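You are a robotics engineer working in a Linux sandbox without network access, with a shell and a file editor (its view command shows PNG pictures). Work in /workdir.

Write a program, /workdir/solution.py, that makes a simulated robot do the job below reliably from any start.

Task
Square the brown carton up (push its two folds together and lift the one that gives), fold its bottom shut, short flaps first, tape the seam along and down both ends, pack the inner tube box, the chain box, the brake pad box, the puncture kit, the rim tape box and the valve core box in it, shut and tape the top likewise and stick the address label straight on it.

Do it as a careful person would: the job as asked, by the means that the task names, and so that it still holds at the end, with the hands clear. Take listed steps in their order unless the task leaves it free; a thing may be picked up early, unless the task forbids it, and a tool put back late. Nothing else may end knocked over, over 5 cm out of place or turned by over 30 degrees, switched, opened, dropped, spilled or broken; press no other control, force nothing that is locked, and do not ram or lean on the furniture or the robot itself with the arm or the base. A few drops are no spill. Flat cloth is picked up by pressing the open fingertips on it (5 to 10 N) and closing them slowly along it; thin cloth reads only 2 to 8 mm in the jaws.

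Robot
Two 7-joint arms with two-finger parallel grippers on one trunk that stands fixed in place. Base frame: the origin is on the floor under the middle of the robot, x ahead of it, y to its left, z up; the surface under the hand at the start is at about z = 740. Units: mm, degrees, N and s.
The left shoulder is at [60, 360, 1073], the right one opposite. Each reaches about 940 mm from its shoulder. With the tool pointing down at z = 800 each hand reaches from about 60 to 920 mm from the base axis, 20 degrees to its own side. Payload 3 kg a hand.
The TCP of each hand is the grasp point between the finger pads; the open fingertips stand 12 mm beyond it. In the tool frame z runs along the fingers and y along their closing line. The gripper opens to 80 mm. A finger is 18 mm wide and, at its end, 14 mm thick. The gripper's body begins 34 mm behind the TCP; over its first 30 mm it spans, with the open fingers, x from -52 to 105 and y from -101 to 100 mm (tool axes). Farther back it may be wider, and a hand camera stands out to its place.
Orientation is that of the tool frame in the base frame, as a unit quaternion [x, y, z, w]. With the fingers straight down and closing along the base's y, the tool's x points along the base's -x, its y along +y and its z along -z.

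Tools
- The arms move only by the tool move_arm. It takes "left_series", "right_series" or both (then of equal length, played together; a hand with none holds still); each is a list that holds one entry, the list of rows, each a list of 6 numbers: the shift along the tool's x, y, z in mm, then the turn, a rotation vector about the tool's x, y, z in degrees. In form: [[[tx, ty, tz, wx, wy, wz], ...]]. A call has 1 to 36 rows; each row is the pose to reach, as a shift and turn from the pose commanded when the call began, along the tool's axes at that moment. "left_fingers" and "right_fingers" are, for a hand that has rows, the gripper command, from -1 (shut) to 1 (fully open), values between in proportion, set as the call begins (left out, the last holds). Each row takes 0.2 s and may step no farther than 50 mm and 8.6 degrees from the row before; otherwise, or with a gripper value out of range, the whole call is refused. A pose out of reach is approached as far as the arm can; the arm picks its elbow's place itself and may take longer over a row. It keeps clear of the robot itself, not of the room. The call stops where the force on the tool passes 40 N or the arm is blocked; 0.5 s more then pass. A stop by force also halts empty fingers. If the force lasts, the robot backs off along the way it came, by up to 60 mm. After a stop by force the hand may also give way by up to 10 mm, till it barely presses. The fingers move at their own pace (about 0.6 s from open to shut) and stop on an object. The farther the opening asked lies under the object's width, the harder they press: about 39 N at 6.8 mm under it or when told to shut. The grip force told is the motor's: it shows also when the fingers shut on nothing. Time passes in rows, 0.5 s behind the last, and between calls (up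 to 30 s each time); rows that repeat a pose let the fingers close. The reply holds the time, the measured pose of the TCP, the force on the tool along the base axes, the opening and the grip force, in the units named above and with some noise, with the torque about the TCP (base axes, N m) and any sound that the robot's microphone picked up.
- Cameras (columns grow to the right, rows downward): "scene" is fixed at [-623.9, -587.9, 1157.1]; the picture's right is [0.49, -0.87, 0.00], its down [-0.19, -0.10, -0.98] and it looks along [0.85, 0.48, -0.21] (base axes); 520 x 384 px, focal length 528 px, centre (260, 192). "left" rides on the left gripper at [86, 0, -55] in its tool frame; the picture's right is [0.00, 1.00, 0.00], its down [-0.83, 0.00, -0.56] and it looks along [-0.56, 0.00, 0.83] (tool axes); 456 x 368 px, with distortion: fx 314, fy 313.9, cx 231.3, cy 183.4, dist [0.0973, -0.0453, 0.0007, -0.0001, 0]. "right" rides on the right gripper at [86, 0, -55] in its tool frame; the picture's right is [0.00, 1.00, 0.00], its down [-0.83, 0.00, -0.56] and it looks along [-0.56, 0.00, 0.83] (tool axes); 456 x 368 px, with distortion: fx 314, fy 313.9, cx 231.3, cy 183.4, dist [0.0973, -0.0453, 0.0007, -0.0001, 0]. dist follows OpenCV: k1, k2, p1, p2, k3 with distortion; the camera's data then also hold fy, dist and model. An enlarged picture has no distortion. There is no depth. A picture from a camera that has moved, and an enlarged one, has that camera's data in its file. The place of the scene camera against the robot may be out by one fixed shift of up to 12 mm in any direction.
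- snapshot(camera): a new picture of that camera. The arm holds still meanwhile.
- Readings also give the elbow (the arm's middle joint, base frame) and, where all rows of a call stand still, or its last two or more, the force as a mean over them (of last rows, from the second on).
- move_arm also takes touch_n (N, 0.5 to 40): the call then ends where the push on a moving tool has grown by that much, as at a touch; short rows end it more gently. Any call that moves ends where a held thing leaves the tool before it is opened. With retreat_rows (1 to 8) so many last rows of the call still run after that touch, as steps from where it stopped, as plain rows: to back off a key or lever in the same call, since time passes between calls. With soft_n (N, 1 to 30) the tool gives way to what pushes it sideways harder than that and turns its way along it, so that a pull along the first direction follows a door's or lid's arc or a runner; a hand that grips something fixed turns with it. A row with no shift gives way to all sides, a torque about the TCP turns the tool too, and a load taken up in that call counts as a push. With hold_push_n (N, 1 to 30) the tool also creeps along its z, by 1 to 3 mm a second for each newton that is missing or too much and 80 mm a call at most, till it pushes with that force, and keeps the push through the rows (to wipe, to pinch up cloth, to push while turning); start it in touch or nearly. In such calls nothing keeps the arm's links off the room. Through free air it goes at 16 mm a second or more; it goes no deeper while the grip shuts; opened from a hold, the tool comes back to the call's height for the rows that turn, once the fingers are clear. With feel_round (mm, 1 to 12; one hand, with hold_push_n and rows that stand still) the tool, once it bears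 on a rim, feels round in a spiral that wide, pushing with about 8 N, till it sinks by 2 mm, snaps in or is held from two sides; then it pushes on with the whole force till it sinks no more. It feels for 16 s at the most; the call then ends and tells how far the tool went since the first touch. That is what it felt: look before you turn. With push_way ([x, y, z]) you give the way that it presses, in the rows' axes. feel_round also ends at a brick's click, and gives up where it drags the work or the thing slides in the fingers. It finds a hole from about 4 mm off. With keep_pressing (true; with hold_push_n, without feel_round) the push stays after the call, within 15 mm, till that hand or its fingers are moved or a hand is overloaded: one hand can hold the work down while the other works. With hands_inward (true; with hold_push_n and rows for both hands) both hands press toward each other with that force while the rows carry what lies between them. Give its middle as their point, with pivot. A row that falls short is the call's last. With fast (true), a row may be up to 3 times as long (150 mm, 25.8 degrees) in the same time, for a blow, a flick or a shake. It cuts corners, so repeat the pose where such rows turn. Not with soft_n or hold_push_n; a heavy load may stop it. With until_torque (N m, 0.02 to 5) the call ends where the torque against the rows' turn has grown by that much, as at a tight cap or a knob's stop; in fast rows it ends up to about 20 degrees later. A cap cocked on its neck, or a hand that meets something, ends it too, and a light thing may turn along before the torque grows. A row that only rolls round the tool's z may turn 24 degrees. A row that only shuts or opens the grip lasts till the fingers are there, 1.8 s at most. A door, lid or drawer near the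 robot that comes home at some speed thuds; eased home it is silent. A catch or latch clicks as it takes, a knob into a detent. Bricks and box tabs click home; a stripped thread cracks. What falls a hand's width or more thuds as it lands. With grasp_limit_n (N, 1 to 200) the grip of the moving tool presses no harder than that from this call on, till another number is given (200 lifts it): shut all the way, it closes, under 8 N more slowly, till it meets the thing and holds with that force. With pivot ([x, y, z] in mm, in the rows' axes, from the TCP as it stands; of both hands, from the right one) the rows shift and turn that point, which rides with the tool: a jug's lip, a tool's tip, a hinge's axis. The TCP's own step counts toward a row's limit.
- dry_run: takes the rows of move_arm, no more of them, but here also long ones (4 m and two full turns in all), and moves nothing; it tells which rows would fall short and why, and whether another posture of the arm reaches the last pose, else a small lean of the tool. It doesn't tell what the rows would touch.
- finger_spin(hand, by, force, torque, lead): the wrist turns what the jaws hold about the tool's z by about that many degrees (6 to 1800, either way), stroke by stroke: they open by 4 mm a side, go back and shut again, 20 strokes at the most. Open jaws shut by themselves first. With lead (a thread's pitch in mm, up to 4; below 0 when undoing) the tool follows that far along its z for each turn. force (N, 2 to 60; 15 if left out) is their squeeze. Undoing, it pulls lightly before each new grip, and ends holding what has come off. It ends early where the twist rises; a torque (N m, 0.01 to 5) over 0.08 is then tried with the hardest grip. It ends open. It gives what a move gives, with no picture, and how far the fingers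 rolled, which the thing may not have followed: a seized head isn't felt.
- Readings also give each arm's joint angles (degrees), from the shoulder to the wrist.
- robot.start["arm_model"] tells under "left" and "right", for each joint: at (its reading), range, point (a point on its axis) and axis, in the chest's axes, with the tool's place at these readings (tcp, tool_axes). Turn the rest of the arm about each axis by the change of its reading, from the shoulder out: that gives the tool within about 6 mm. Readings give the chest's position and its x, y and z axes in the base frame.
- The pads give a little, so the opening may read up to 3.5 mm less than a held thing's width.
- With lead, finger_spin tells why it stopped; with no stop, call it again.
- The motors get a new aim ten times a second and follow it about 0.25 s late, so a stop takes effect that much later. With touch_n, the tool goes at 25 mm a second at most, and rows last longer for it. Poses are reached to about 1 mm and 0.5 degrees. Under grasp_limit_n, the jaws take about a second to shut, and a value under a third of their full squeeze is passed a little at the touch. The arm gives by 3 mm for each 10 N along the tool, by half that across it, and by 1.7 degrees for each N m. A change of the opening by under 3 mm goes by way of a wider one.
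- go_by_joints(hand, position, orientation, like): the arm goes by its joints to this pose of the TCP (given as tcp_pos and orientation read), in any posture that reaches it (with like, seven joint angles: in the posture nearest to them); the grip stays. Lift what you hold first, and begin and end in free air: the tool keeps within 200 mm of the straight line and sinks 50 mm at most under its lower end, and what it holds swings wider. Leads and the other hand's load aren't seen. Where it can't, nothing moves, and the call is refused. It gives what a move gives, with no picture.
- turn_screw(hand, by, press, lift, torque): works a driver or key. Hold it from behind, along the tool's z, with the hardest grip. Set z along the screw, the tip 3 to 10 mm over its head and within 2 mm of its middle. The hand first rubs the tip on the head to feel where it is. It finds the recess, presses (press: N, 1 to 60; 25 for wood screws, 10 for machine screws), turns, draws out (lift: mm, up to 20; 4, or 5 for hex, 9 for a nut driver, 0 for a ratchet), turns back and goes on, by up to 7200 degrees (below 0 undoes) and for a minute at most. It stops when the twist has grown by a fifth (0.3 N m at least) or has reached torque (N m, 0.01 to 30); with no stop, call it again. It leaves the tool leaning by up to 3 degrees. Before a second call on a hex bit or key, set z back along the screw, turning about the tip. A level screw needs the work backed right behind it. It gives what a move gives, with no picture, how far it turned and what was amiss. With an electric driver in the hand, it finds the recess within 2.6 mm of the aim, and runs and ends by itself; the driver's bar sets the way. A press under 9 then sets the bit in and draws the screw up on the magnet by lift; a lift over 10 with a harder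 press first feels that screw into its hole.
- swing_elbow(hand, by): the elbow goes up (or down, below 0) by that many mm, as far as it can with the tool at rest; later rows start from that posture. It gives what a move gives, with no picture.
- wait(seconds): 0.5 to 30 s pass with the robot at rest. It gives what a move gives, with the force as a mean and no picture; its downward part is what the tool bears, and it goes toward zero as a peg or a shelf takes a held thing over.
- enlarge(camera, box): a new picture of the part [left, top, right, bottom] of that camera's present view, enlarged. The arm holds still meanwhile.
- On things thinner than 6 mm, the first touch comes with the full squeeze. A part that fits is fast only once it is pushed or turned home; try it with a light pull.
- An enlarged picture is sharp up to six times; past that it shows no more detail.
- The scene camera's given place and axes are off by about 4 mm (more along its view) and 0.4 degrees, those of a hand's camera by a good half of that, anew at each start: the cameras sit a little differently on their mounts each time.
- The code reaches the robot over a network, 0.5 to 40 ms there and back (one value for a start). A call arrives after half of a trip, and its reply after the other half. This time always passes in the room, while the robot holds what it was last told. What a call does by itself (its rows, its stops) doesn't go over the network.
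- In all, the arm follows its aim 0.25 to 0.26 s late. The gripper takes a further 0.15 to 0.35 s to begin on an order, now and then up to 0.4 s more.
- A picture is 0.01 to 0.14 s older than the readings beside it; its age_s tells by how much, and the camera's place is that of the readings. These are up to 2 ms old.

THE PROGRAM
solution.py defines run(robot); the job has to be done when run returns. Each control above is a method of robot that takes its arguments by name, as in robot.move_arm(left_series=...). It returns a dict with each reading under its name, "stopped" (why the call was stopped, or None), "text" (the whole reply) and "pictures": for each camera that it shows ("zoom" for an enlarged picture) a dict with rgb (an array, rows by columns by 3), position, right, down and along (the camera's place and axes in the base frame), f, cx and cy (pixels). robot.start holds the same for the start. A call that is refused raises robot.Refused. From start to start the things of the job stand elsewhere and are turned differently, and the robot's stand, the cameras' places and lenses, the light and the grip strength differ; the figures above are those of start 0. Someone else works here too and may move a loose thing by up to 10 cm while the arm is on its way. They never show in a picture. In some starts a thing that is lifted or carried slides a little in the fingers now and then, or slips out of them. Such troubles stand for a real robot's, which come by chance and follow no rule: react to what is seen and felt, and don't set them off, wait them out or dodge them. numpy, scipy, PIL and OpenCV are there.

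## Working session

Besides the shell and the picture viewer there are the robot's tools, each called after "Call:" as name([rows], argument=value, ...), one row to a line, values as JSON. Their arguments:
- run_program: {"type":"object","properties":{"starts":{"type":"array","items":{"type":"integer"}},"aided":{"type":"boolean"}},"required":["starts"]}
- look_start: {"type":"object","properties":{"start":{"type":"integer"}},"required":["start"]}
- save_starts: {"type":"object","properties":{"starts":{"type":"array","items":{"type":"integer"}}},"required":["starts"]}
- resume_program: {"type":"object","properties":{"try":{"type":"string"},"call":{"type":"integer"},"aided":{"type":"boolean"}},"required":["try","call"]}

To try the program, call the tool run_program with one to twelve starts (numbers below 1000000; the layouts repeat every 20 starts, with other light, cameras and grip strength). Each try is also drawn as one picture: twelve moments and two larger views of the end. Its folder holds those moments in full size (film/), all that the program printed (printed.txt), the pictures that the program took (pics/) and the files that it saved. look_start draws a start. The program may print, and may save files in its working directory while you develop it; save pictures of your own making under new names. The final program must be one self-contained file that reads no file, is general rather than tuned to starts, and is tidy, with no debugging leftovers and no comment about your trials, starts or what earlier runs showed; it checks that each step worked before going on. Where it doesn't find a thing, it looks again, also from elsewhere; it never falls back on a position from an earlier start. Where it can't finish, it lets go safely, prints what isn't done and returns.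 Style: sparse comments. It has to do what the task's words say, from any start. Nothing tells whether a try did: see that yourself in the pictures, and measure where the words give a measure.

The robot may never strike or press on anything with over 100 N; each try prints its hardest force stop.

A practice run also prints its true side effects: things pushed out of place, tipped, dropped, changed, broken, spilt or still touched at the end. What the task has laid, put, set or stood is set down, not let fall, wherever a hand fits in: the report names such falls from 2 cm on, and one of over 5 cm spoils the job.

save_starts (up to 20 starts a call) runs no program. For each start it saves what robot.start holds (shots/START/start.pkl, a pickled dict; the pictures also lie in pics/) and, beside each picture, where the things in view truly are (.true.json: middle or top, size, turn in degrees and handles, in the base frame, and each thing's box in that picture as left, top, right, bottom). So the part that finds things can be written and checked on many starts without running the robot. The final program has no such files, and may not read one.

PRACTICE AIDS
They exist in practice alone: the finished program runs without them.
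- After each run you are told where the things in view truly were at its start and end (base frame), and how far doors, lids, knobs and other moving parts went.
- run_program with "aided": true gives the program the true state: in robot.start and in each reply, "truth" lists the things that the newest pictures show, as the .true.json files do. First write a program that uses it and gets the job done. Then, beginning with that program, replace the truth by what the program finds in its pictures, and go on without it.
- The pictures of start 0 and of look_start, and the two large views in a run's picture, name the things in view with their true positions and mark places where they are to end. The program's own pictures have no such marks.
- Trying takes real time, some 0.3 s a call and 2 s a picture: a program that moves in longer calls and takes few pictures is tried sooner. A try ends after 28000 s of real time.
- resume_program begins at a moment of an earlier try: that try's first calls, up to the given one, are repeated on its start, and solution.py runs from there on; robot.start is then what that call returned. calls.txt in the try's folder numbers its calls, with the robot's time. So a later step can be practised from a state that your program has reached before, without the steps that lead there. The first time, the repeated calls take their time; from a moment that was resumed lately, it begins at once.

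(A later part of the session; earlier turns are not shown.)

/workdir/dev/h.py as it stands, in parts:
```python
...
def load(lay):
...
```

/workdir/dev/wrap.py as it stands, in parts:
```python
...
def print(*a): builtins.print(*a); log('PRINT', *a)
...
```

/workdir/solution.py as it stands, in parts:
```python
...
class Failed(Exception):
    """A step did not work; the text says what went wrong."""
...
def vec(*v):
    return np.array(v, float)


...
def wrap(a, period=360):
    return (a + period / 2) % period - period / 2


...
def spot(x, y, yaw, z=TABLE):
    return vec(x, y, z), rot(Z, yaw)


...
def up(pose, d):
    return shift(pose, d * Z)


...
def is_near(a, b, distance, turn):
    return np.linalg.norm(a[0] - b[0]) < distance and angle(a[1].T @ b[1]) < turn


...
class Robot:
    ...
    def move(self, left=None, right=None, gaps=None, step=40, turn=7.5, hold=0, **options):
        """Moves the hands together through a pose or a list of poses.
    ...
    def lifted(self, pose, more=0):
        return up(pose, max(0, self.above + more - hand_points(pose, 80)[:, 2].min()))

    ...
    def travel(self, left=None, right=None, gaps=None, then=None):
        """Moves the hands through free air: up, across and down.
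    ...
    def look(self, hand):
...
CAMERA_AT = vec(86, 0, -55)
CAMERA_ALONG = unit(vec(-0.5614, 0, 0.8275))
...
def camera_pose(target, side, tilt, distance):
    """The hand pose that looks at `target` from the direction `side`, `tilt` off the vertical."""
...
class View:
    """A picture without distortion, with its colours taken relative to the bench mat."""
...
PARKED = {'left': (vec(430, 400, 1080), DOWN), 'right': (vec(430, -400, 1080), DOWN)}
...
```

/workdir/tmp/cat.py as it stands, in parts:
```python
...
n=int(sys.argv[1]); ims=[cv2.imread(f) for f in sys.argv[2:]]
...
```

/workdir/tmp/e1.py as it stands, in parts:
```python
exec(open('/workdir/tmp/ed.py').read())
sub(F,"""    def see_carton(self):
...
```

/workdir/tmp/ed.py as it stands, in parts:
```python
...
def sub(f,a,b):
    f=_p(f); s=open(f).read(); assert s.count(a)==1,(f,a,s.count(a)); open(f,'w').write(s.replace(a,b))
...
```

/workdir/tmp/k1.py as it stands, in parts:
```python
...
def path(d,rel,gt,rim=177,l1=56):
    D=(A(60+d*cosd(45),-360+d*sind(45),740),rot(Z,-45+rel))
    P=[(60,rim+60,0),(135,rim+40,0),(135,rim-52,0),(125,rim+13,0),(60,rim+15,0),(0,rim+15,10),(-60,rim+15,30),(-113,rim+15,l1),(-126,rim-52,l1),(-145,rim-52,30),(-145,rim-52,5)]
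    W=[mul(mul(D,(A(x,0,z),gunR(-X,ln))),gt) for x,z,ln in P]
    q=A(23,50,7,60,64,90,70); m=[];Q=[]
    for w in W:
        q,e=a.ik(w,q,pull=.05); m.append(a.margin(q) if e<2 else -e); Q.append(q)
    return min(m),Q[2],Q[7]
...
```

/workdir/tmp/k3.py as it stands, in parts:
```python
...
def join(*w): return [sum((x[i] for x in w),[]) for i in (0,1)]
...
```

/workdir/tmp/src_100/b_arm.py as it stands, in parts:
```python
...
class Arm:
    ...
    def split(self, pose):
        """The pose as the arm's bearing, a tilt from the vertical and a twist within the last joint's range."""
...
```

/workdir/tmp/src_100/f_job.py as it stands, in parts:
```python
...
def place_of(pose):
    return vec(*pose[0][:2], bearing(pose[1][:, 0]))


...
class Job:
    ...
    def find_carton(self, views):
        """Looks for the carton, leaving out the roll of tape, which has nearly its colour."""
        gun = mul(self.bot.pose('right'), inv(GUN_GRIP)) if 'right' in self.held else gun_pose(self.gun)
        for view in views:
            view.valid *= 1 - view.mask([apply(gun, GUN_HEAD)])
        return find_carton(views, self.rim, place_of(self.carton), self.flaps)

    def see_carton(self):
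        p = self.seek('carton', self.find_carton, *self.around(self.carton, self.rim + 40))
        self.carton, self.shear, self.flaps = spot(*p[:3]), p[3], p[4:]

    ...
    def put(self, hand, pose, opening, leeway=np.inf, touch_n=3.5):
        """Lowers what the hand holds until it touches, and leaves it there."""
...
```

```bash
cd /workdir; cd runs; ls 101_start544/pics | grep png | tail -42 | tr '\n' ' '; ls 101_start546/pics | grep png | tail -36 | tr '\n' ' '; cd ..; python3 - <<'E'
import glob,os,cv2,numpy as np
fs=sorted(f for f in glob.glob('/workdir/runs/101_start544/pics/*.png') if 'scene' not in f)
side=['left' in f[-12:] for f in fs]
c=max(i for i in range(4,len(fs)) if all(side[i-3:i+1]))
sel=[fs[i] for i in (c-13,c-10,c-7,c-4,c-1,c,c+1,c+2)]
g=sorted(f for f in glob.glob('/workdir/runs/101_start546/pics/*.png') if 'scene' not in f); n=[int(os.path.basename(f).split('_')[0]) for f in g]
t=[i+1 for i in range(len(n)-1) if n[i+1]-n[i]>45][-1]
sel+=g[t+4:t+8]; print(sel)
os.system('python3 tmp/cat.py 4 '+' '.join(sel))
E
sed -n '/def fold_shorts/,/def to_station/p' src/f_job.py; sed -n '/def turn_over/,/def recover/p' src/f_job.py | tail -n +22
```

```text
188_left.png 189_right.png 200_left.png 201_right.png 216_left.png 217_right.png 232_left.png 233_right.png 237_left.png 239_left.png 250_left.png 254_left.png 257_left.png 268_left.png 271_left.png 273_left.png 284_left.png 287_left.png 289_left.png 300_left.png 303_left.png 305_left.png 316_left.png 319_left.png 321_left.png 332_left.png 334_left.png 335_right.png 346_left.png 347_right.png 358_left.png 359_right.png 369_left.png 370_right.png 381_left.png 382_right.png 393_left.png 394_right.png 404_left.png 405_right.png 416_left.png 417_right.png 396_right.png 459_left.png 460_right.png 462_left.png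 463_right.png 465_right.png 488_left.png 489_right.png 499_left.png 500_right.png 504_left.png 505_right.png 516_left.png 517_right.png 521_left.png 522_right.png 532_left.png 533_right.png 537_left.png 538_right.png 549_left.png 550_right.png 554_left.png 555_right.png 565_left.png 566_right.png 570_left.png 571_right.png 582_left.png 583_right.png 587_left.png 588_right.png 598_left.png 599_right.png 603_left.png 604_right.png ['/workdir/runs/101_start544/pics/268_left.png', '/workdir/runs/101_start544/pics/284_left.png', '/workdir/runs/101_start544/pics/300_left.png', '/workdir/runs/101_start544/pics/316_left.png', '/workdir/runs/101_start544/pics/332_left.png', '/workdir/runs/101_start544/pics/334_left.png', '/workdir/runs/101_start544/pics/335_right.png', '/workdir/runs/101_start544/pics/346_left.png', '/workdir/runs/101_start546/pics/465_right.png', '/workdir/runs/101_start546/pics/488_left.png', '/workdir/runs/101_start546/pics/489_right.png', '/workdir/runs/101_start546/pics/499_left.png']
    def fold_shorts(self):
        """Bends both short flaps in so far that they stay down."""
        rim, end = self.rim, 170 if self.rim == RIM_BOTTOM_UP else 135
        begin = round(min(self.flaps[:2])) if min(self.flaps[:2]) < -15 else 0
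        self.start_at(on_short, (rim, begin, 0, 20), (rim, end), 80)
        self.sweep(on_short, [(rim, a) for a in (*range(begin, 0, 8), *range(5, end, 10), end)], step=10, hold=2)
        self.sweep(on_short, [(rim, a) for a in range(end, 69, -15)], step=20)
        self.flaps[:2] = 90 if rim == RIM_BOTTOM_UP else 70
        self.see_carton()
        if min(self.flaps[:2]) < 50 - 6 * self.troubled:
            raise Failed('the short flaps do not stay down')

    def to_station(self):
        goal = self.plan(self.carton, range(66, 103, 12), work, in_the_way)
        held = self.clamp(self.carton, lambda side, press: on_end(side, press, END_GRIP, 54), [])
        press = 113.5 - apply(held[0][0], (-9, 0, 12))[0]
        way = [carried(both(on_end, (press, END_GRIP, tilt)), carton)
               for carton, tilt in (flipping(self.carton, goal, k) for k in np.linspace(0, 1, 25))]
        self.bear(*joined(*way), turn=6)
        self.carton, self.rim, self.flaps, self.bot.above = goal, rim, vec(0, 0, 0, 0), TABLE + 205
        self.set_down(mul(goal, (178 * Z, rot(X, 180))), *(both(on_end, (p, END_GRIP, 116)) for p in (press, -25)))
        self.see_carton()

    def splay(self):
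        """Bends the top flaps outward, out of the way of the hand."""
        for kind, end in (('long', 115), ('short', 120)):
            self.start_at(in_flap, (kind, 0, 20), (kind, end), 26)
            self.sweep(in_flap, [(kind, a) for a in (*range(0, end, 10), end)], step=12, hold=2)
            self.sweep(in_flap, [(kind, a) for a in range(end, 40, -15)], step=25)
        self.flaps[:] = SPLAYED
        self.see_carton()
        if max(self.flaps) > -45:
            raise Failed('the top flaps do not stay open')

    def grasps(self, name, p, pitches=(0,)):
        """The ways to take a box, as (cost, (pose, points that the hand passes)), the carton left aside."""
        size, solids, arm = p[3:], self.solids(name), self.bot.arm['left']
        middle, turns = vec(*p[:2], TABLE + size[2] / 2), (0, 90, 180, 270) if size[0] == size[1] else (90, 270)
        cases = list(itertools.product(turns, (0, -8, 8, -15, 15), pitches))
        poses = [mul((middle, rot(Z, p[2] + turn) @ rot(Y, roll)), box_grasp(name, size, pitch))
                 for turn, roll, pitch in cases]
        strain = arm.strain([up(pose, dz) for pose in poses for dz in (0, 70)]).reshape(-1, 2).max(1)
        points = [np.vstack([hand_points(up(pose, dz), size[1] + 14) for dz in (0, 30, 60, 90)]) for pose in poses]
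        return [(abs(roll) / 4 + abs(pitch) + more + crowding(option[1], solids, 8), option)
                for (_, roll, pitch), more, option in zip(cases, strain, zip(poses, points))]

    def plan_grasp(self, name, p):
        solids, arm = carton_solids(self.carton, self.rim, self.flaps), self.bot.arm['left']
        twist = arm.split(mul(self.carton, box_release(name, p[3:])))[2]

        def troubles(option):
            yield crowding(option[1], solids)
            yield abs(arm.split(option[0])[2] - twist) / 200
        for pitches in ((0,), (0, -8, 8, -16, 16)):
            cost, (grasp, _) = choose(self.grasps(name, p, pitches), troubles)
            if cost < 25:
                break
        return grasp

    def see_box(self, name):
        p, height = self.goods[name], 150 if name in self.fallen else 45
        self.goods[name] = self.close_in(name, 'left', p, functools.partial(self.find_box, name),
                                         functools.partial(self.plan_grasp, name), height, min(80, p[4] + 16))

    def is_packed(self, name):
        """Whether more of the box's colour shows in the carton than did after the box before."""
        self.bot.travel(left=camera_pose(self.carton[0], self.carton[1][:, 1], 8, 400), gaps=80)
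        areas, hue = colours_inside(self.bot.look('left'), self.carton), GOODS[name][1]
        if areas[hue] < self.contents.get(hue, 0) + 250:
            return False
        self.contents = areas
        return True

    def lay_flat(self, name):
        """Pushes over a box that has come to stand on its side or end."""
        p, solids = self.goods[name], self.solids(name, carton=True)
        grasp, box = self.plan_grasp(name, p), spot(*p[:3])

        def push(side):
            # The finger rises with the box; on a level path it would only slide it.
            return [shift(grasp, box[1] @ (0, side * y, z)) for y, z in ((6, 0), (20, 9), (p[4] + 28, 9))]

        def troubles(side):
            lying = apply(box, wire(block((-p[3] / 2, p[3] / 2), (0, side * (p[4] / 2 + p[5])), (10, p[4]))))
            yield crowding(lying, solids) + max(0, self.edge + 20 - lying[:, 0].min())
            yield crowding(hand_points(push(side)[-1], p[4] + 18), solids)
            yield self.bot.arm['left'].strain(push(side)).max()
        inward = np.sign(apply(inv(box), self.carton[0])[1])
        side = choose([(0, inward), (5, -inward)], troubles)[1]
        self.reach(name, 'left', grasp, p[4] + 18)
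        self.bot.move(left=push(side), step=5, touch_n=9)
        self.bot.move(left=up(self.bot.aim['left'], 60))
        self.see_box(name)

    def draw_in(self, name):
        """Slides a box toward the middle of the bench, away from what keeps the fingers off it."""
        p, solids = self.goods[name], self.solids(name, carton=True)
        top, inward = touch(vec(*p[:2], TABLE + p[5]), self.plan_grasp(name, p)[1]), bearing(self.flat[0][:2] - p[:2])
        corners = apply(spot(*p[:3]), wire(block((-p[3] / 2, p[3] / 2), (-p[4] / 2, p[4] / 2), (10,))))

        def troubles(by):
            yield crowding(corners + by, solids, 25) + max(0, self.edge + 20 - (corners + by)[:, 0].min())
            yield crowding(hand_points(shift(top, by), p[4] + 18), solids)
        by = choose([(abs(a) / 10, 45 * heading(inward + a)) for a in range(-100, 101, 25)], troubles)[1]
        self.slide('left', top, shift(top, by), 6)
        p[:2] += by[:2]
        self.see_box(name)

    def pack(self, name):
        if not is_near(self.bot.aim['right'], PARKED['right'], 20, 20):
            self.bot.travel(right=PARKED['right'])
        try:
            self.see_box(name)
        except Unseen:
            # A box that has left the fingers and is nowhere on the bench may lie in the carton.
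            if name not in self.stowed and not (name in self.fallen and self.is_packed(name)):
                raise
        else:
            if self.goods[name][5] > GOODS[name][0][2] + 20:
                self.lay_flat(name)
            elif self.missed is not None and np.linalg.norm(self.goods[name][:2] - self.missed) < 10:
                self.draw_in(name)
            p = self.goods[name]
            grasp, self.missed = self.plan_grasp(name, p), p[:2].copy()
            self.reach(name, 'left', grasp, p[4] + 18, 9 if name in self.fallen else 6)
            self.grip(name, 'left', p[4] - 1, p[4] + 18)
            self.missed = None
            self.held['left'] = grasp, p[4] + 18
            self.put('left', mul(self.carton, box_release(name, p[3:])), p[4] + 8, 45)
            self.stowed.add(name)
            if not self.is_packed(name):
                self.fallen.add(name)
                raise Failed(f'the {name} does not show in the carton')
        del self.goods[name]

    def take_label(self):
        bot = self.bot

        def over_label(distance):
            bot.travel(right=camera_pose(vec(*self.label[:2], LABEL_Z), -X, 25, distance), gaps=80)
            return [bot.look('right')]

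        def peel(slant, *cases):
            return [mul(spot(*self.label, LABEL_Z), on_label((x - 57, 0, z), slant)) for x, z in cases]

        def pinch(slant, further):
            for x, z, gap in ((14, 3, 24), (16, 9, 14), (19, 17, 8), (27, 28, 7), (29, 31, 0)):
                bot.move(right=peel(slant, (x + further, z)), gaps=gap, hold=2)
            if bot.gap('right') < 4:
                return True
            bot.move(gaps={'right': 30}, hold=2)
            bot.move(right=peel(slant, (19, 17), (14, 3)), step=4)
            return False

        def strain(slant):
            way = peel(slant, (45, 90), (-8, 23), (14, 3))
            return bot.arm['right'].follow(bot.arm['right'].descend(way[:1], [LABEL_GRIP_SEED])[0], way)
        try:
            self.label = self.seek('address label', lambda views: find_label(views, self.label),
                                   lambda: over_label(260), lambda: over_label(400))
        except Unseen:
            if self.slant is None:
                raise
            # A label that is neither on the feeder nor on the carton still sticks to a finger.
            bot.go('right', peel(self.slant, (60, 220))[0], LABEL_GRIP_SEED)
            for gap in (30, 14, 7, 0):
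                bot.move(gaps={'right': gap}, hold=2)
            return
        slant = self.slant = choose([(0, 45), (12, 36)], strain)[1]
        bot.go('right', peel(slant, (45, 90))[0], LABEL_GRIP_SEED)
        bot.move(right=peel(slant, (-8, 23), (-4, 3), (14, 3)), gaps=44, step=15)
        if not any(pinch(slant, further) for further in (0, 3, -3, 6)):
            raise Failed('the label does not lie flat between the fingers')
        bot.move(right=peel(slant, (28, 43), (40, 73), (60, 113), (60, 220)), step=10)

    def is_labelled(self):
        with contextlib.suppress(Unseen):
            self.stuck_at = self.seek('address label',
                                      lambda views: find_label(views[1:], place_of(self.carton), TABLE + LID),
                                      *self.around(self.carton, self.rim))
        return self.stuck_at is not None

    def stick_label(self):
        """Lays the label beside the seam, its far end first, and holds it there while the fingers let go."""
        bot, carton = self.bot, self.carton

        def lay(*cases):
            return [mul(carton, on_label((x, -33, LID + z), self.slant, curl)) for x, z, curl in cases]

        def press(dz):
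            return mul(carton, rest(lean(Y, 50), -19, 19, vec(37, -22, LID + dz), Z))
        if self.slant is not None and self.is_labelled():
            return
        self.take_label()
        bot.travel(left=mul(carton, (vec(37, 150, 210), lean(Y, 50))), gaps=10)
        bot.move(right=lay((13, 170, 52), (13, 100, 52)), step=25)
        bot.move(right=lay((13, 87, 52), (-11, 68, 54), (-24, 44, 58), (-28, 31, 58)), step=5, hold=1)
        bot.move(left=[mul(carton, (vec(37, 80, 170), lean(Y, 50))), press(15)])
        bot.move(left=press(-4), step=3, hold=1)
        bot.move(gaps={'right': 26}, hold=2)
        bot.move(right=shift(bot.aim['right'], carton[1] @ (-20, -60, 2)), step=4)
        bot.move(left=press(60), right=up(bot.aim['right'], 150))
        if not self.is_labelled():
            raise Failed('the label is not to be seen on the carton')

    def rub_label(self):
        yaw = place_of(self.carton)[2]
        label = spot(*self.stuck_at[:2], yaw)

        def dab(x, *heights):
            return [mul(label, rest(lean(Y, 0), -19, 19, vec(x, 0, LID + dz), Z)) for dz in heights]
        self.bot.travel(*dab(36, 40), PARKED['right'], gaps=10)
        for x in (36, 0, -36):
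            self.bot.move(left=dab(x, 12, 6, 3, 1, -1, -4), step=12, hold=1)
            self.bot.move(left=dab(x, 12), step=8)
        self.see_carton()
        if abs(wrap(self.stuck_at[2] - yaw, 90)) > 8:
            raise Failed('the label is crooked')

    def recover(self, trouble):
```

View /workdir/tmp/m.png

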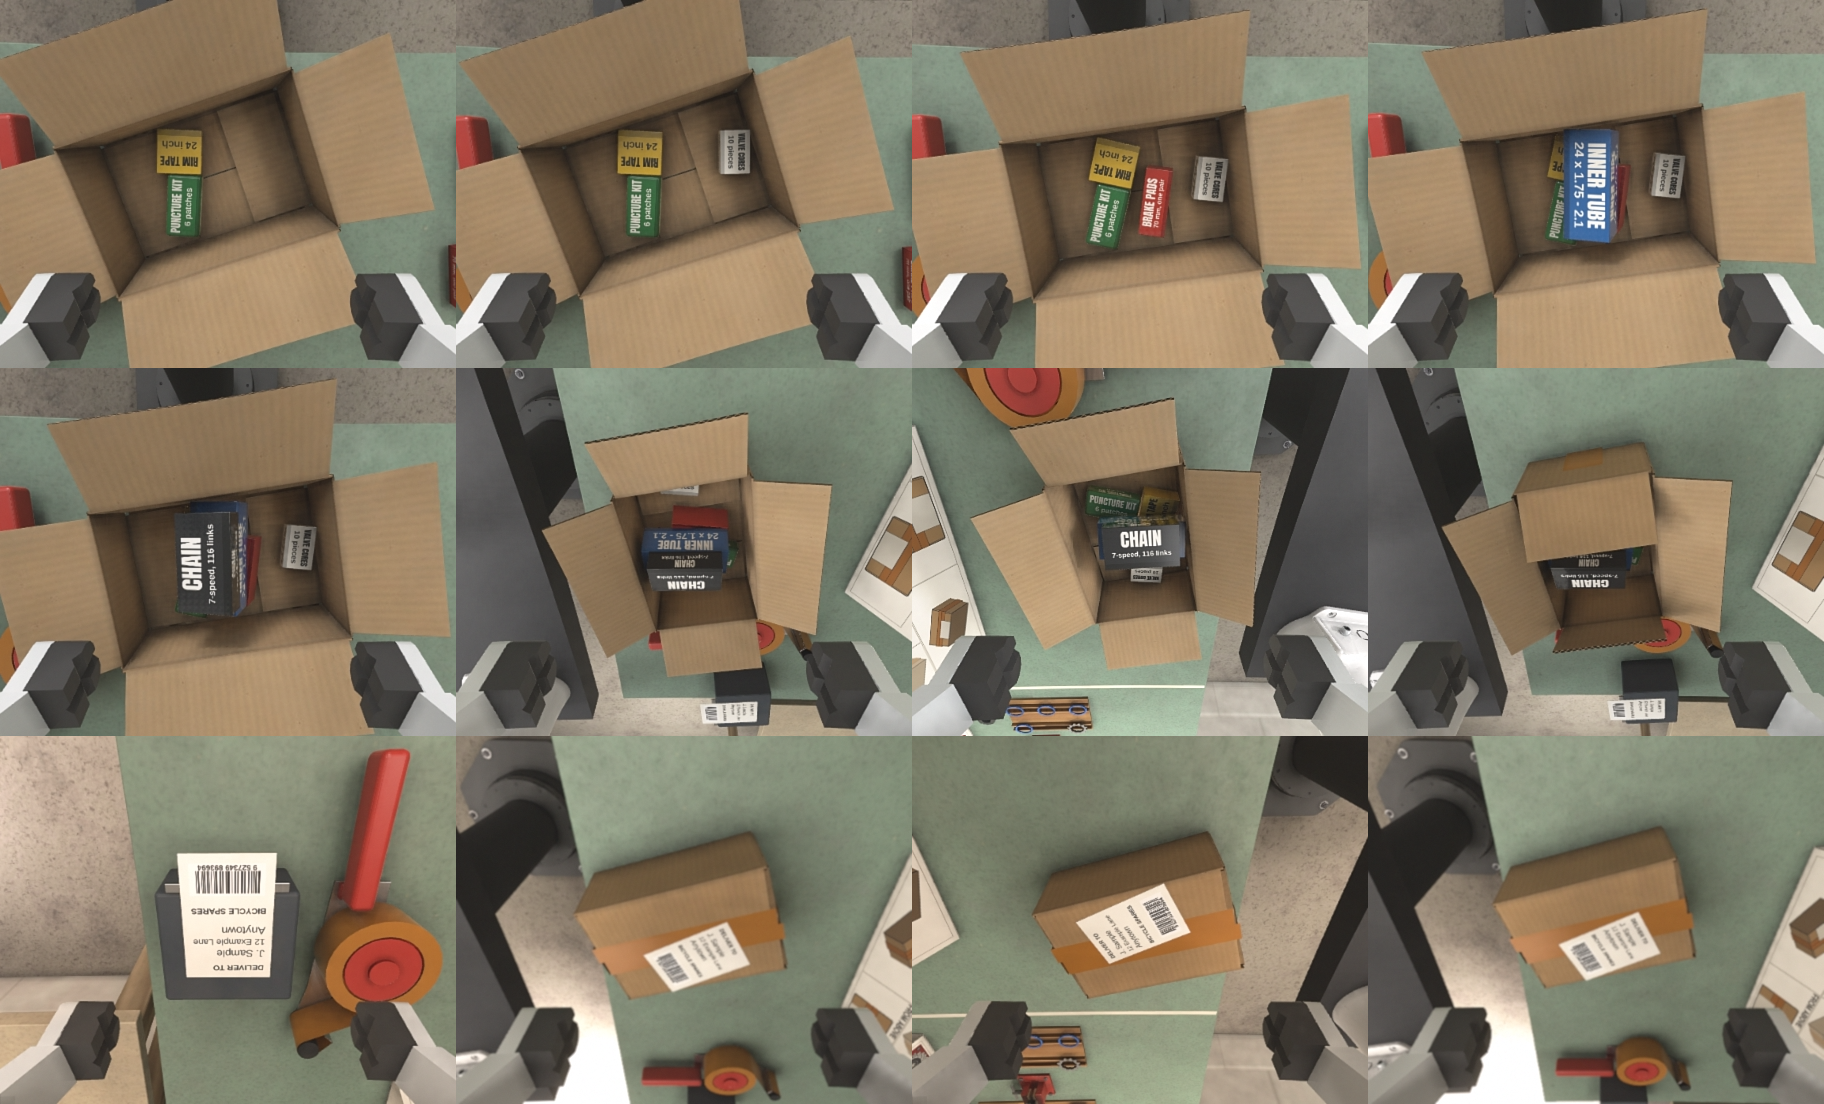

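```bash
cd /workdir && grep -n "^GOODS" -A10 src/*.py; grep -n "^SLOTS\|^PACK\|^STOW\|^RIM_\|^LID\|^SPLAYED" -A4 src/*.py; grep -n "def box_release" -B14 -A14 src/e_poses.py; grep -n "def on_short(" -A14 src/e_poses.py; grep -n "def .*label" -A26 src/d_things.py src/e_poses.py | cut -d- -f3- | head -150
```

```text
src/d_things.py:4:GOODS = {  # size (long, wide, high) and hue, in the order of packing
src/d_things.py-5-    'puncture kit': ((75, 40, 22), 'green'),
src/d_things.py-6-    'rim tape box': ((50, 50, 24), 'yellow'),
src/d_things.py-7-    'valve core box': ((50, 34, 24), None),
src/d_things.py-8-    'brake pad box': ((78, 36, 30), 'red'),
src/d_things.py-9-    'inner tube box': ((115, 50, 42), 'blue'),
src/d_things.py-10-    'chain box': ((95, 55, 28), None),
src/d_things.py-11-}
src/d_things.py-12-LABEL_Z = TABLE + 75
src/d_things.py-13-RIM_BOTTOM_UP, RIM_UPRIGHT, LID = 177, 101, 104.5
src/d_things.py-14-HINGE = {'long': (Y, 75, 0, 76, 3.5), 'short': (X, 110, -4, 72, 1)}  # outward, offset, drop, length, face
src/d_things.py:13:RIM_BOTTOM_UP, RIM_UPRIGHT, LID = 177, 101, 104.5
src/d_things.py-14-HINGE = {'long': (Y, 75, 0, 76, 3.5), 'short': (X, 110, -4, 72, 1)}  # outward, offset, drop, length, face
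src/d_things.py-15-
src/d_things.py-16-
src/d_things.py-17-def rigid(*parts, z=TABLE):
--
src/e_poses.py:16:PACKING = {  # place of the box's underside, roll and pitch there, pitch and offset of the grasp
src/e_poses.py-17-    'puncture kit': ((-52, -32, 8), 18, 8, -4, 24),
src/e_poses.py-18-    'rim tape box': ((-56, 36, 8), 22, 16, 18, -12),
src/e_poses.py-19-    'valve core box': ((49, 39, 8), 20, 16, 18, -12),
src/e_poses.py-20-    'brake pad box': ((50, -31, 8), 18, 8, 2, 25),
--
src/f_job.py:6:SPLAYED, SHUT = -66, 64
src/f_job.py-7-FOOT = wire(block((-113.5, 113.5), (-78.5, 78.5), (10,)), 14)
src/f_job.py-8-FLAT_MIDDLE = -75 * Y
src/f_job.py-9-
src/f_job.py-10-
127-
128-
129-def on_label(p, slant, curl=52):
130-    """The fingers at the label's free end, coming from its right side at a slant, the end bent up by `curl`."""
131-    along = vec(-cos(curl), 0, sin(curl))
132-    return touch(vec(*p), frame(Y * cos(slant) - along * sin(slant), Y + along))
133-
134-
135-def box_grasp(name, size, more_pitch=0):
136-    pitch, offset = PACKING[name][3:]
137-    offset = np.clip(offset, 12 - size[0] / 2, size[0] / 2 - 12)
138-    return touch(vec(0, offset, size[2] / 2 - 12), lean(Y, -pitch - more_pitch))
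139-
140-
141:def box_release(name, size):
142-    """The hand that sets a box down in the carton, tilted so that the hand's body stays over the opening."""
143-    (x, y, z), roll, pitch = PACKING[name][:3]
144-    grasp = box_grasp(name, size)
145-    R = rot(Y, -roll * np.sign(x)) @ lean(Y, -pitch) @ grasp[1].T
146-    return mul((vec(x, y, z + np.abs(R[2]) @ (size[1], size[0], size[2]) / 2), R), grasp)
147-
148-
149-def flipping(start, end, k):
150-    """The carton's pose and the hands' tilt when the share k of the turn from bottom up to upright is done."""
151-    level = between(start, end, k)
152-    R = level[1] @ rot(X, 180 * k)
153-    return (level[0] + 190 * Z - R[:, 2] * END_GRIP, R), np.interp(k, (0, 0.35, 0.7, 1), (54, 90, 90, 116))
154-
155-
68:def on_short(side, rim, a, off=0, away=0):
69-    """One finger on the outer face of a short flap that is folded inward by a."""
70-    hinge, out, along, face = flap_frame('short', side, rim, a)
71-    tilt = np.interp(a, (130, 170), (15, 5))
72-    R = frame(-Z * cos(tilt) - out * sin(tilt), Y)
73-    if a < 0:
74-        return touch(hinge + 72 * along + (1 + off) * face + away * out, R, (0, -side * 58, -10))
75-    p = hinge + np.interp(a, (0, 30, 110, 150), (50, 42, 42, 33)) * along + (1 + off) * face + away * out
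76-    return rest(R, -side * 40, -side * 54, p, face)
77-
78-
79-def on_long(side, rim, a, off=0, away=0):
80-    """Both fingers on the outer face of a long flap that is folded inward by a; the right hand leans to make room."""
81-    hinge, out, along, face = flap_frame('long', side, rim, a)
82-    tilt = 12 if side > 0 else np.interp(a, (0, 60), (28, 42))
src/d_things.py:208:def find_label(views, near=None, z=LABEL_Z):
    radius = 330 if near is None else 100
    merit, p = find(views, lambda v: v.white, rigid(LABEL, z=z), np.arange(-90, 90, 8.), near, radius, count=2)[0]
    return vec(*p[:2], wrap(p[2], 180)) if merit > 0.6 else None


def find_leaflet(views, near):
    """The place of the foot of the slanting leaflet behind the work, or None."""
    hits = [search(v, (v.thing + v.grey) / 2, leaflet_model, near, np.arange(-25, 26, 5.), 200, 25)[0] for v in views]
    fits = [fit([(v, v.thing, leaflet_model) for v in views], (x, y, yaw + turn), (40, 60, 10), (24, 18, 12, 8, 5))
            for contrast, x, y, yaw in sorted(hits)[-3:] for turn in (-7, 0, 7) if contrast > 0.15]
    p, share = max(fits, key=lambda pair: pair[1], default=(None, 0))
    return p if share > 0.3 else None


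def find_edge(views):
    """How far ahead the bench begins."""
    xs, begins = np.arange(100., 600, 2), []
    for view in views:
        mat = (1 - view.thing) * view.valid
        for y in view.eye[1] + np.arange(-150, 151, 30):
            line = sample(mat, view.project(block(xs, (y,), (TABLE,)))[None])[0] > 0.7
            runs = np.flatnonzero(np.convolve(line, np.ones(8), 'valid') == 8)
            begins += list(xs[runs[:1]])
    return np.percentile(begins, 20)



src/e_poses.py:129:def on_label(p, slant, curl=52):
    """The fingers at the label's free end, coming from its right side at a slant, the end bent up by `curl`."""
    along = vec(-cos(curl), 0, sin(curl))
    return touch(vec(*p), frame(Y * cos(slant) - along * sin(slant), Y + along))


def box_grasp(name, size, more_pitch=0):
    pitch, offset = PACKING[name][3:]
    offset = np.clip(offset, 12 - size[0] / 2, size[0] / 2 - 12)
    return touch(vec(0, offset, size[2] / 2 - 12), lean(Y, -pitch - more_pitch))


def box_release(name, size):
    """The hand that sets a box down in the carton, tilted so that the hand's body stays over the opening."""
    (x, y, z), roll, pitch = PACKING[name][:3]
    grasp = box_grasp(name, size)
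    R = rot(Y, -roll * np.sign(x)) @ lean(Y, -pitch) @ grasp[1].T
    return mul((vec(x, y, z + np.abs(R[2]) @ (size[1], size[0], size[2]) / 2), R), grasp)


def flipping(start, end, k):
    """The carton's pose and the hands' tilt when the share k of the turn from bottom up to upright is done."""
    level = between(start, end, k)
    R = level[1] @ rot(X, 180 * k)
    return (level[0] + 190 * Z - R[:, 2] * END_GRIP, R), np.interp(k, (0, 0.35, 0.7, 1), (54, 90, 90, 116))
```

```bash
cd /workdir; grep -n "^PARKED" -A2 src/*.py; grep -n "def camera_pose" -A10 src/*.py; sed -n '/^def find_carton/,/^def /p' src/d_things.py; sed -n '/^class View/,/def project/p' src/c_vision.py; grep -n "def is_near" -A4 src/*.py; cat runs/101_start544/pics/233_right.json; cat tmp/ck.py; grep -n PARKED src/*.py; sed -n '/def steps/,$p' src/f_job.py; nproc; P=runs/101_start544/pics; python3 tmp/cat.py 4 $P/232_left.png $P/237_left.png $P/239_left.png $P/250_left.png
```

```text
src/e_poses.py:14:PARKED = {'left': (vec(430, 400, 1080), DOWN), 'right': (vec(430, -400, 1080), DOWN)}
src/e_poses.py-15-LABEL_GRIP_SEED = -34, 8, 2, 161, 80, 56, -31
src/e_poses.py-16-PACKING = {  # place of the box's underside, roll and pitch there, pitch and offset of the grasp
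src/c_vision.py:10:def camera_pose(target, side, tilt, distance):
src/c_vision.py-11-    """The hand pose that looks at `target` from the direction `side`, `tilt` off the vertical."""
src/c_vision.py-12-    along = -Z * cos(tilt) - side * sin(tilt)
src/c_vision.py-13-    down = Z * -sin(tilt) + side * cos(tilt)
src/c_vision.py-14-    world = np.column_stack([np.cross(-down, along), -down, along])
src/c_vision.py-15-    R = world @ np.column_stack([Y, np.cross(CAMERA_ALONG, Y), CAMERA_ALONG]).T
src/c_vision.py-16-    return target - along * distance - R @ CAMERA_AT, R
src/c_vision.py-17-
src/c_vision.py-18-
src/c_vision.py-19-def ramp(v, low, high):
src/c_vision.py-20-    return np.clip((v - low) / (high - low), 0, 1).astype(np.float32)
def find_carton(views, rim, near, flaps):
    """The standing carton's p for carton_model, or None; a flap that does not show keeps its given angle."""
    model = carton_model(rim)
    p = vec(*find_sheared(views, lambda q: model((*q, *flaps)), near), *flaps)
    sights = [(v, v.card, model) for v in views]
    gains = [(v, (v.card - 0.5) * v.valid) for v in views]

    def cover(q):
        return sum(gain[v.mask(model(q)) > 0].sum() for v, gain in gains)

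    def refine(q):
        for _ in range(2):
            for k, expected in enumerate(flaps, 4):
                trials = [np.r_[q[:k], a, q[k + 1:]] for a in (expected, *range(-90, 91, 9))]
                q = max(trials, key=lambda trial: cover(trial) - 3 * abs(trial[k] - expected))
            q, share = fit(sights, q, (15, 15, 10, 4, 10, 10, 10, 10), (10, 7, 5, 4, 3, 3))
        return q, share
    guesses = [p] if np.linalg.norm(p[:2] - near[:2]) < 8 else [p, vec(*near, 0, *flaps)]
    p, share = max(map(refine, guesses), key=lambda pair: cover(pair[0]))
    return p if share > 0.5 else None


def find_gun(views, near=None):
class View:
    """A picture without distortion, with its colours taken relative to the bench mat."""

    def __init__(self, picture, tool, gap, hidden=()):
        self.K = np.array([[picture['f'], 0, picture['cx']],
                           [0, picture.get('fy', picture['f']), picture['cy']], [0, 0, 1]])
        self.eye = vec(*picture['position'])
        self.axes = np.column_stack([picture['right'], picture['down'], picture['along']])
        dist = vec(*picture.get('dist', [0] * 5))
        self.rgb = cv2.undistort(np.ascontiguousarray(picture['rgb']), self.K, dist)
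        self.shape = self.rgb.shape[:2]
        fingers = [apply(tool, block((-14, 13), (s * (gap / 2 - 2), s * (gap / 2 + 24)), (-34, 14)))
                   for s in (1, -1)]
        inside = cv2.undistort(np.full(self.shape, 255, np.uint8), self.K, dist) > 250
        self.valid = (inside & (self.mask(fingers + list(hidden)) == 0)).astype(np.float32)

        log = np.log(cv2.GaussianBlur(self.rgb.astype(np.float32), (0, 0), 0.7) + 6)
        tint = log[..., [0, 2]] - log[..., 1:2]
        light = log.mean(2)
        grey = self.mask([apply(tool, block((-4, 8), (s * (gap / 2 + 4), s * (gap / 2 + 12)), (-25, 6)))
                          for s in (1, -1)])
        mat = np.median(tint[grey > 0], 0) + MAT_TINT
        for radius in (0.09, 0.07, 0.05, 0.05):
            is_mat = (np.linalg.norm(tint - mat, axis=2) < radius) & (self.valid > 0)
            if is_mat.sum() > 2000:
                mat = np.median(tint[is_mat], 0)
        tint[np.median(self.rgb, 2) > 247] = mat - MAT_TINT
        self.red, self.blue = np.moveaxis((tint - mat).astype(np.float32), 2, 0)
        light -= np.median(light[is_mat] if is_mat.any() else light)
        weight = is_mat.astype(np.float32)
        self.light = light - cv2.blur(light * weight, (91, 91)) / (cv2.blur(weight, (91, 91)) + 0.02)

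    def project(self, points):
src/a_geom.py:118:def is_near(a, b, distance, turn):
src/a_geom.py-119-    return np.linalg.norm(a[0] - b[0]) < distance and angle(a[1].T @ b[1]) < turn
src/a_geom.py-120-
src/a_geom.py-121-
src/a_geom.py-122-def between(a, b, k, about=(0, 0, 0)):
{"position": [395.8, -168.5, 1159.2], "right": [-1.0, 0.0003, -0.0053], "down": [-0.0029, 0.8085, 0.5885], "along": [0.0045, 0.5885, -0.8085], "f": 314.0, "cx": 231.3, "cy": 183.4, "fy": 313.9, "dist": [0.0973, -0.0453, 0.0007, -0.0001, 0], "model": "radial", "age_s": 0.073}exec(open('/workdir/tmp/rv.py').read())
class Dummy: pass
def loadck(run,i):
    ck=pickle.load(open(f'/workdir/runs/{run}/ck{i:02d}.pkl','rb'))
    st=dict(ck['start'])
    for h in HANDS:
        st[h+'_tcp_pos']=ck['bot']['aim'][h][0]; st[h+'_orientation']=Rotation.from_matrix(ck['bot']['aim'][h][1]).as_quat(); st[h+'_ft_force']=[0,0,0]
    d=Dummy(); d.start=st; job=Job(d); job.__dict__.update(ck['job']); job.bot.__dict__.update(ck['bot']); return job
src/e_poses.py:14:PARKED = {'left': (vec(430, 400, 1080), DOWN), 'right': (vec(430, -400, 1080), DOWN)}
src/f_job.py:859:        if not is_near(self.bot.aim['right'], PARKED['right'], 20, 20):
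src/f_job.py:860:            self.bot.travel(right=PARKED['right'])
src/f_job.py:961:        self.bot.travel(*dab(36, 40), PARKED['right'], gaps=10)
    def steps(self):
        return [('find the things', self.survey),
                ('square the carton', self.square),
                ('stand it bottom up', self.stand_up),
                *self.closing('bottom'),
                ('turn it upright', self.turn_over),
                ('open the top flaps', self.splay),
                *((f'pack the {name}', functools.partial(self.pack, name)) for name in GOODS),
                ('look at the carton', self.see_carton),
                *self.closing('top'),
                ('stick the label on', self.stick_label),
                ('press the label down', self.rub_label)]
2
```

View /workdir/tmp/m.png

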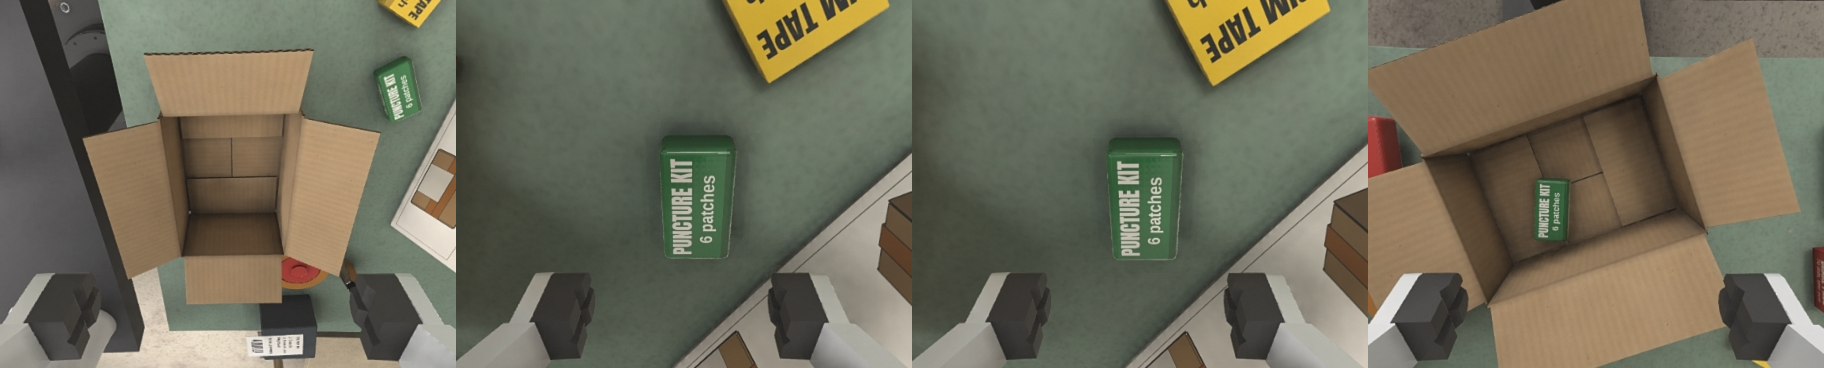

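```bash
cd /workdir && python3 - <<'E'
exec(open('/workdir/tmp/ed.py').read())
sub(F,"""    def pack(self, name):
        if not is_near(self.bot.aim['right'], PARKED['right'], 20, 20):
            self.bot.travel(right=PARKED['right'])
        try:
""","""    def keep_watch(self):
        \"\"\"Puts the right hand where it sees the carton and leaves room for the left.\"\"\"
        pose = camera_pose(up(self.carton, 70)[0], -Y, 48, 550)
        if not is_near(self.bot.aim['right'], pose, 20, 10):
            with contextlib.suppress(Short):
                self.bot.travel(right=pose, gaps=80)

    def carton_has_moved(self):
        p = self.find_carton([self.bot.look('right')])
        return p is None or not is_near(spot(*p[:3]), self.carton, 12 + 6 * self.troubled, 5 + 2 * self.troubled)

    def pack(self, name):
        self.keep_watch()
        try:
""")
sub(F,"""            p = self.goods[name]
            grasp, self.missed =""","""            self.keep_watch()
            p = self.goods[name]
            grasp, self.missed =""")
sub(F,"""            self.held['left'] = grasp, p[4] + 18
            self.put(""","""            self.held['left'] = grasp, p[4] + 18
            self.bot.move(left=self.bot.lifted(self.bot.aim['left']))
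            if self.troubled < 3 and self.carton_has_moved():
                raise Failed('the carton is no longer where it was')
            self.put(""")
sub(F,"""        yaw = place_of(self.carton)[2]
        label = spot(*self.stuck_at[:2], yaw)
""","""        label = spot(*self.stuck_at[:2], place_of(self.carton)[2])
""")
sub(F,"""        self.see_carton()
        if abs(wrap(self.stuck_at[2] - yaw, 90)) > 8:
""","""
    def check_label(self):
        self.see_carton()
        if abs(wrap(self.stuck_at[2] - place_of(self.carton)[2], 90)) > 8:
""")
sub(F,"""('press the label down', self.rub_label)]""","""('press the label down', self.rub_label),
                ('have the label on straight', self.check_label)]""")
E
python3 dev/b.py final; awk 'length>120' solution.py | wc -l
cat > tmp/sv.py <<'E'
import json,glob,time,os
exec(open('/workdir/solution.py').read())
def V(f):
    p=json.load(open(f[:-3]+'json')); p['rgb']=cv2.imread(f)[...,::-1]
    R=np.column_stack([p['right'],p['down'],p['along']])@np.column_stack([Y,np.cross(CAMERA_ALONG,Y),CAMERA_ALONG]).T
    return View(p,(vec(*p['position'])-R@CAMERA_AT,R),80)
for r in ['101_start544','101_start543','101_start546','101_start540','100_start525','100_start532','100_start534','100_start528']:
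    fs=sorted(f for f in glob.glob('/workdir/runs/%s/pics/*.png'%r) if 'scene' not in f); side=['left' in f[-12:] for f in fs]
    c=min(i for i in range(25,len(fs)) if all(side[i:i+3]))
    a,b=V(fs[c-2]),V(fs[c-1]); m=(a.eye+b.eye)/2
    p=find_carton([a,b],101,vec(*m[:2],88),vec(*[-66]*4))
    t=time.time(); q=find_carton([b],101,p[:3],p[4:]); t=time.time()-t; s=find_carton([b],101,p[:3]+(15,-20,15),p[4:])
    print(r,np.round(p[:3]),None if q is None else np.round(q[:4]-p[:4],1),None if s is None else np.round(s[:4]-p[:4],1),'%.1fs'%t,flush=True)
E
timeout 70 python3 tmp/sv.py; sed -n '/def let_go/,/^    def [a-k]/p' src/f_job.py | head -40; python3 - <<'E'
import glob,os
fs=sorted(f for f in glob.glob('/workdir/runs/101_start543/pics/*.png') if 'scene' not in f)
side=['left' in f[-12:] for f in fs]
c=max(i for i in range(4,len(fs)) if all(side[i-3:i+1]))
sel=[fs[i] for i in (c-1,c,c+2,c+12)]; print(sel)
os.system('python3 tmp/cat.py 4 '+' '.join(sel))
E
awk '$1>=285 && $1<=335' runs/101_start543/calls.txt | cut -c1-90 | tr '\n' ';'
```

```text
0
101_start544 [398.  86.  91.] [ 1.   0.7 -0.3 -0.5] [ 1.   0.7 -0.3 -0.5] 0.1s
101_start543 [501.  77. 103.] [ 2.   2.  -0.7 -0.3] [ 2.1  2.1 -0.7 -0.3] 0.2s
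101_start546 [427. -88.  86.] [-0.7  1.3 -0.1 -0.3] [-0.7  1.4 -0.1 -0.3] 0.1s
101_start540 [428.  17.  90.] [ 0.6  2.4 -0.2 -0.2] [ 0.7  1.3 -0.2 -0.5] 0.1s
100_start525 [556.   4. 105.] [ 4.2  2.7 -1.4 -1. ] [ 4.2  2.7 -1.4 -1. ] 0.1s
100_start532 [380. -89.  90.] [2.5 4.6 0.2 0.9] [2.4 4.7 0.3 0.9] 0.2s
100_start534 [ 400. -129.   92.] [ 0.9  2.4 -0.1 -0.2] [ 0.9  2.4 -0.1 -0.2] 0.1s
100_start528 [498.  65.  97.] [-2.6  4.8  0.7  0.9] [-2.6  4.8  0.7  0.8] 0.1s
    def let_go(self):
        """Sets down what the hands hold and draws them back from the work."""
        bot = self.bot
        for hand in HANDS:
            bot.settle(hand)
        if self.clamped:
            self.clamped = False
            bot.move(*(up(bot.aim[hand], -200) for hand in HANDS), step=5, touch_n=6)
            apart = 22 * unit(bot.aim['left'][0] - bot.aim['right'][0])
            bot.move(shift(bot.aim['left'], apart), shift(bot.aim['right'], -apart), step=8)
        back = [shift(pose, -20 * pose[1][:, 2] * (hand not in self.held)) for hand, pose in bot.aim.items()]
        levels = bot.above + 40, bot.above + (200 if 'right' in self.held else 40)
        for hand, pose, z in zip(HANDS[::-1], back[::-1], levels[::-1]):
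            with contextlib.suppress(Short):
                bot.move(**{hand: [pose, at_height(pose, max(pose[0][2], z))]}, step=20)
        if 'left' in self.held:
            self.put('left', *self.held['left'])
        if 'right' in self.held:
            self.put_gun_back()

    # ---- the steps

    def plan_clamp(self, tube):
        """The cost and the rolls of the two hands for taking the lying carton by its ends."""
        solids, plans = self.solids(), []
        for hand, side in zip(hands_at(tube), (1, -1)):
            def troubles(roll):
                pose = mul(tube, on_tube(side, -18, (roll, roll)))
                yield crowding(hand_points(pose, 72), solids)
                yield self.bot.arm[hand].strain([pose])[0]
            plans.append(choose([(abs(roll + 35) / 6, roll) for roll in (-35, -25, -15, -45)], troubles))
        costs, rolls = zip(*plans)
        return sum(costs), rolls

    def square(self):
        """Pushes the two folds together, lifts the one that gives, and presses past square so that it stays."""
        if self.tube is not None:
            p = find_tube(self.look_around(self.tube, 157), place_of(self.tube))
            if p is not None and abs(p[3]) < 35:
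                self.tube, self.shear = spot(*p[:3]), p[3]
['/workdir/runs/101_start543/pics/356_left.png', '/workdir/runs/101_start543/pics/358_left.png', '/workdir/runs/101_start543/pics/368_left.png', '/workdir/runs/101_start543/pics/419_left.png']
285 470.3 s move_arm;286 470.3 s snapshot;287 471.2 s move_arm;288 471.3 s snapshot;289 472.8 s move_arm;290 475.1 s move_arm;291 477.3 s move_arm;292 480.4 s move_arm;293 481.9 s move_arm;294 484.0 s move_arm;295 486.1 s move_arm;296 488.2 s move_arm;297 489.6 s move_arm;298 489.6 s snapshot;299 493.2 s move_arm;300 494.6 s move_arm;301 494.6 s snapshot;302 495.5 s move_arm;303 495.5 s snapshot;304 496.9 s move_arm;305 499.2 s move_arm;306 501.4 s move_arm;307 505.3 s move_arm;308 506.4 s move_arm;309 508.7 s move_arm;310 510.6 s move_arm;311 512.8 s move_arm;312 514.1 s move_arm;313 514.1 s snapshot;314 517.9 s move_arm;315 517.9 s snapshot;316 518.0 s snapshot;317 522.2 s move_arm;318 524.3 s move_arm;319 531.6 s move_arm;320 534.7 s move_arm;321 537.1 s move_arm;322 541.0 s move_arm;323 542.6 s go_by_joints;324 542.6 s snapshot;325 542.7 s snapshot;326 547.3 s move_arm;327 548.4 s move_arm;328 552.6 s move_arm;329 554.9 s move_arm;330 557.2 s move_arm;331 561.2 s move_arm;332 561.2 s snapshot;333 561.3 s snapshot;334 566.5 s move_arm;335 567.2 s move_arm;
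```

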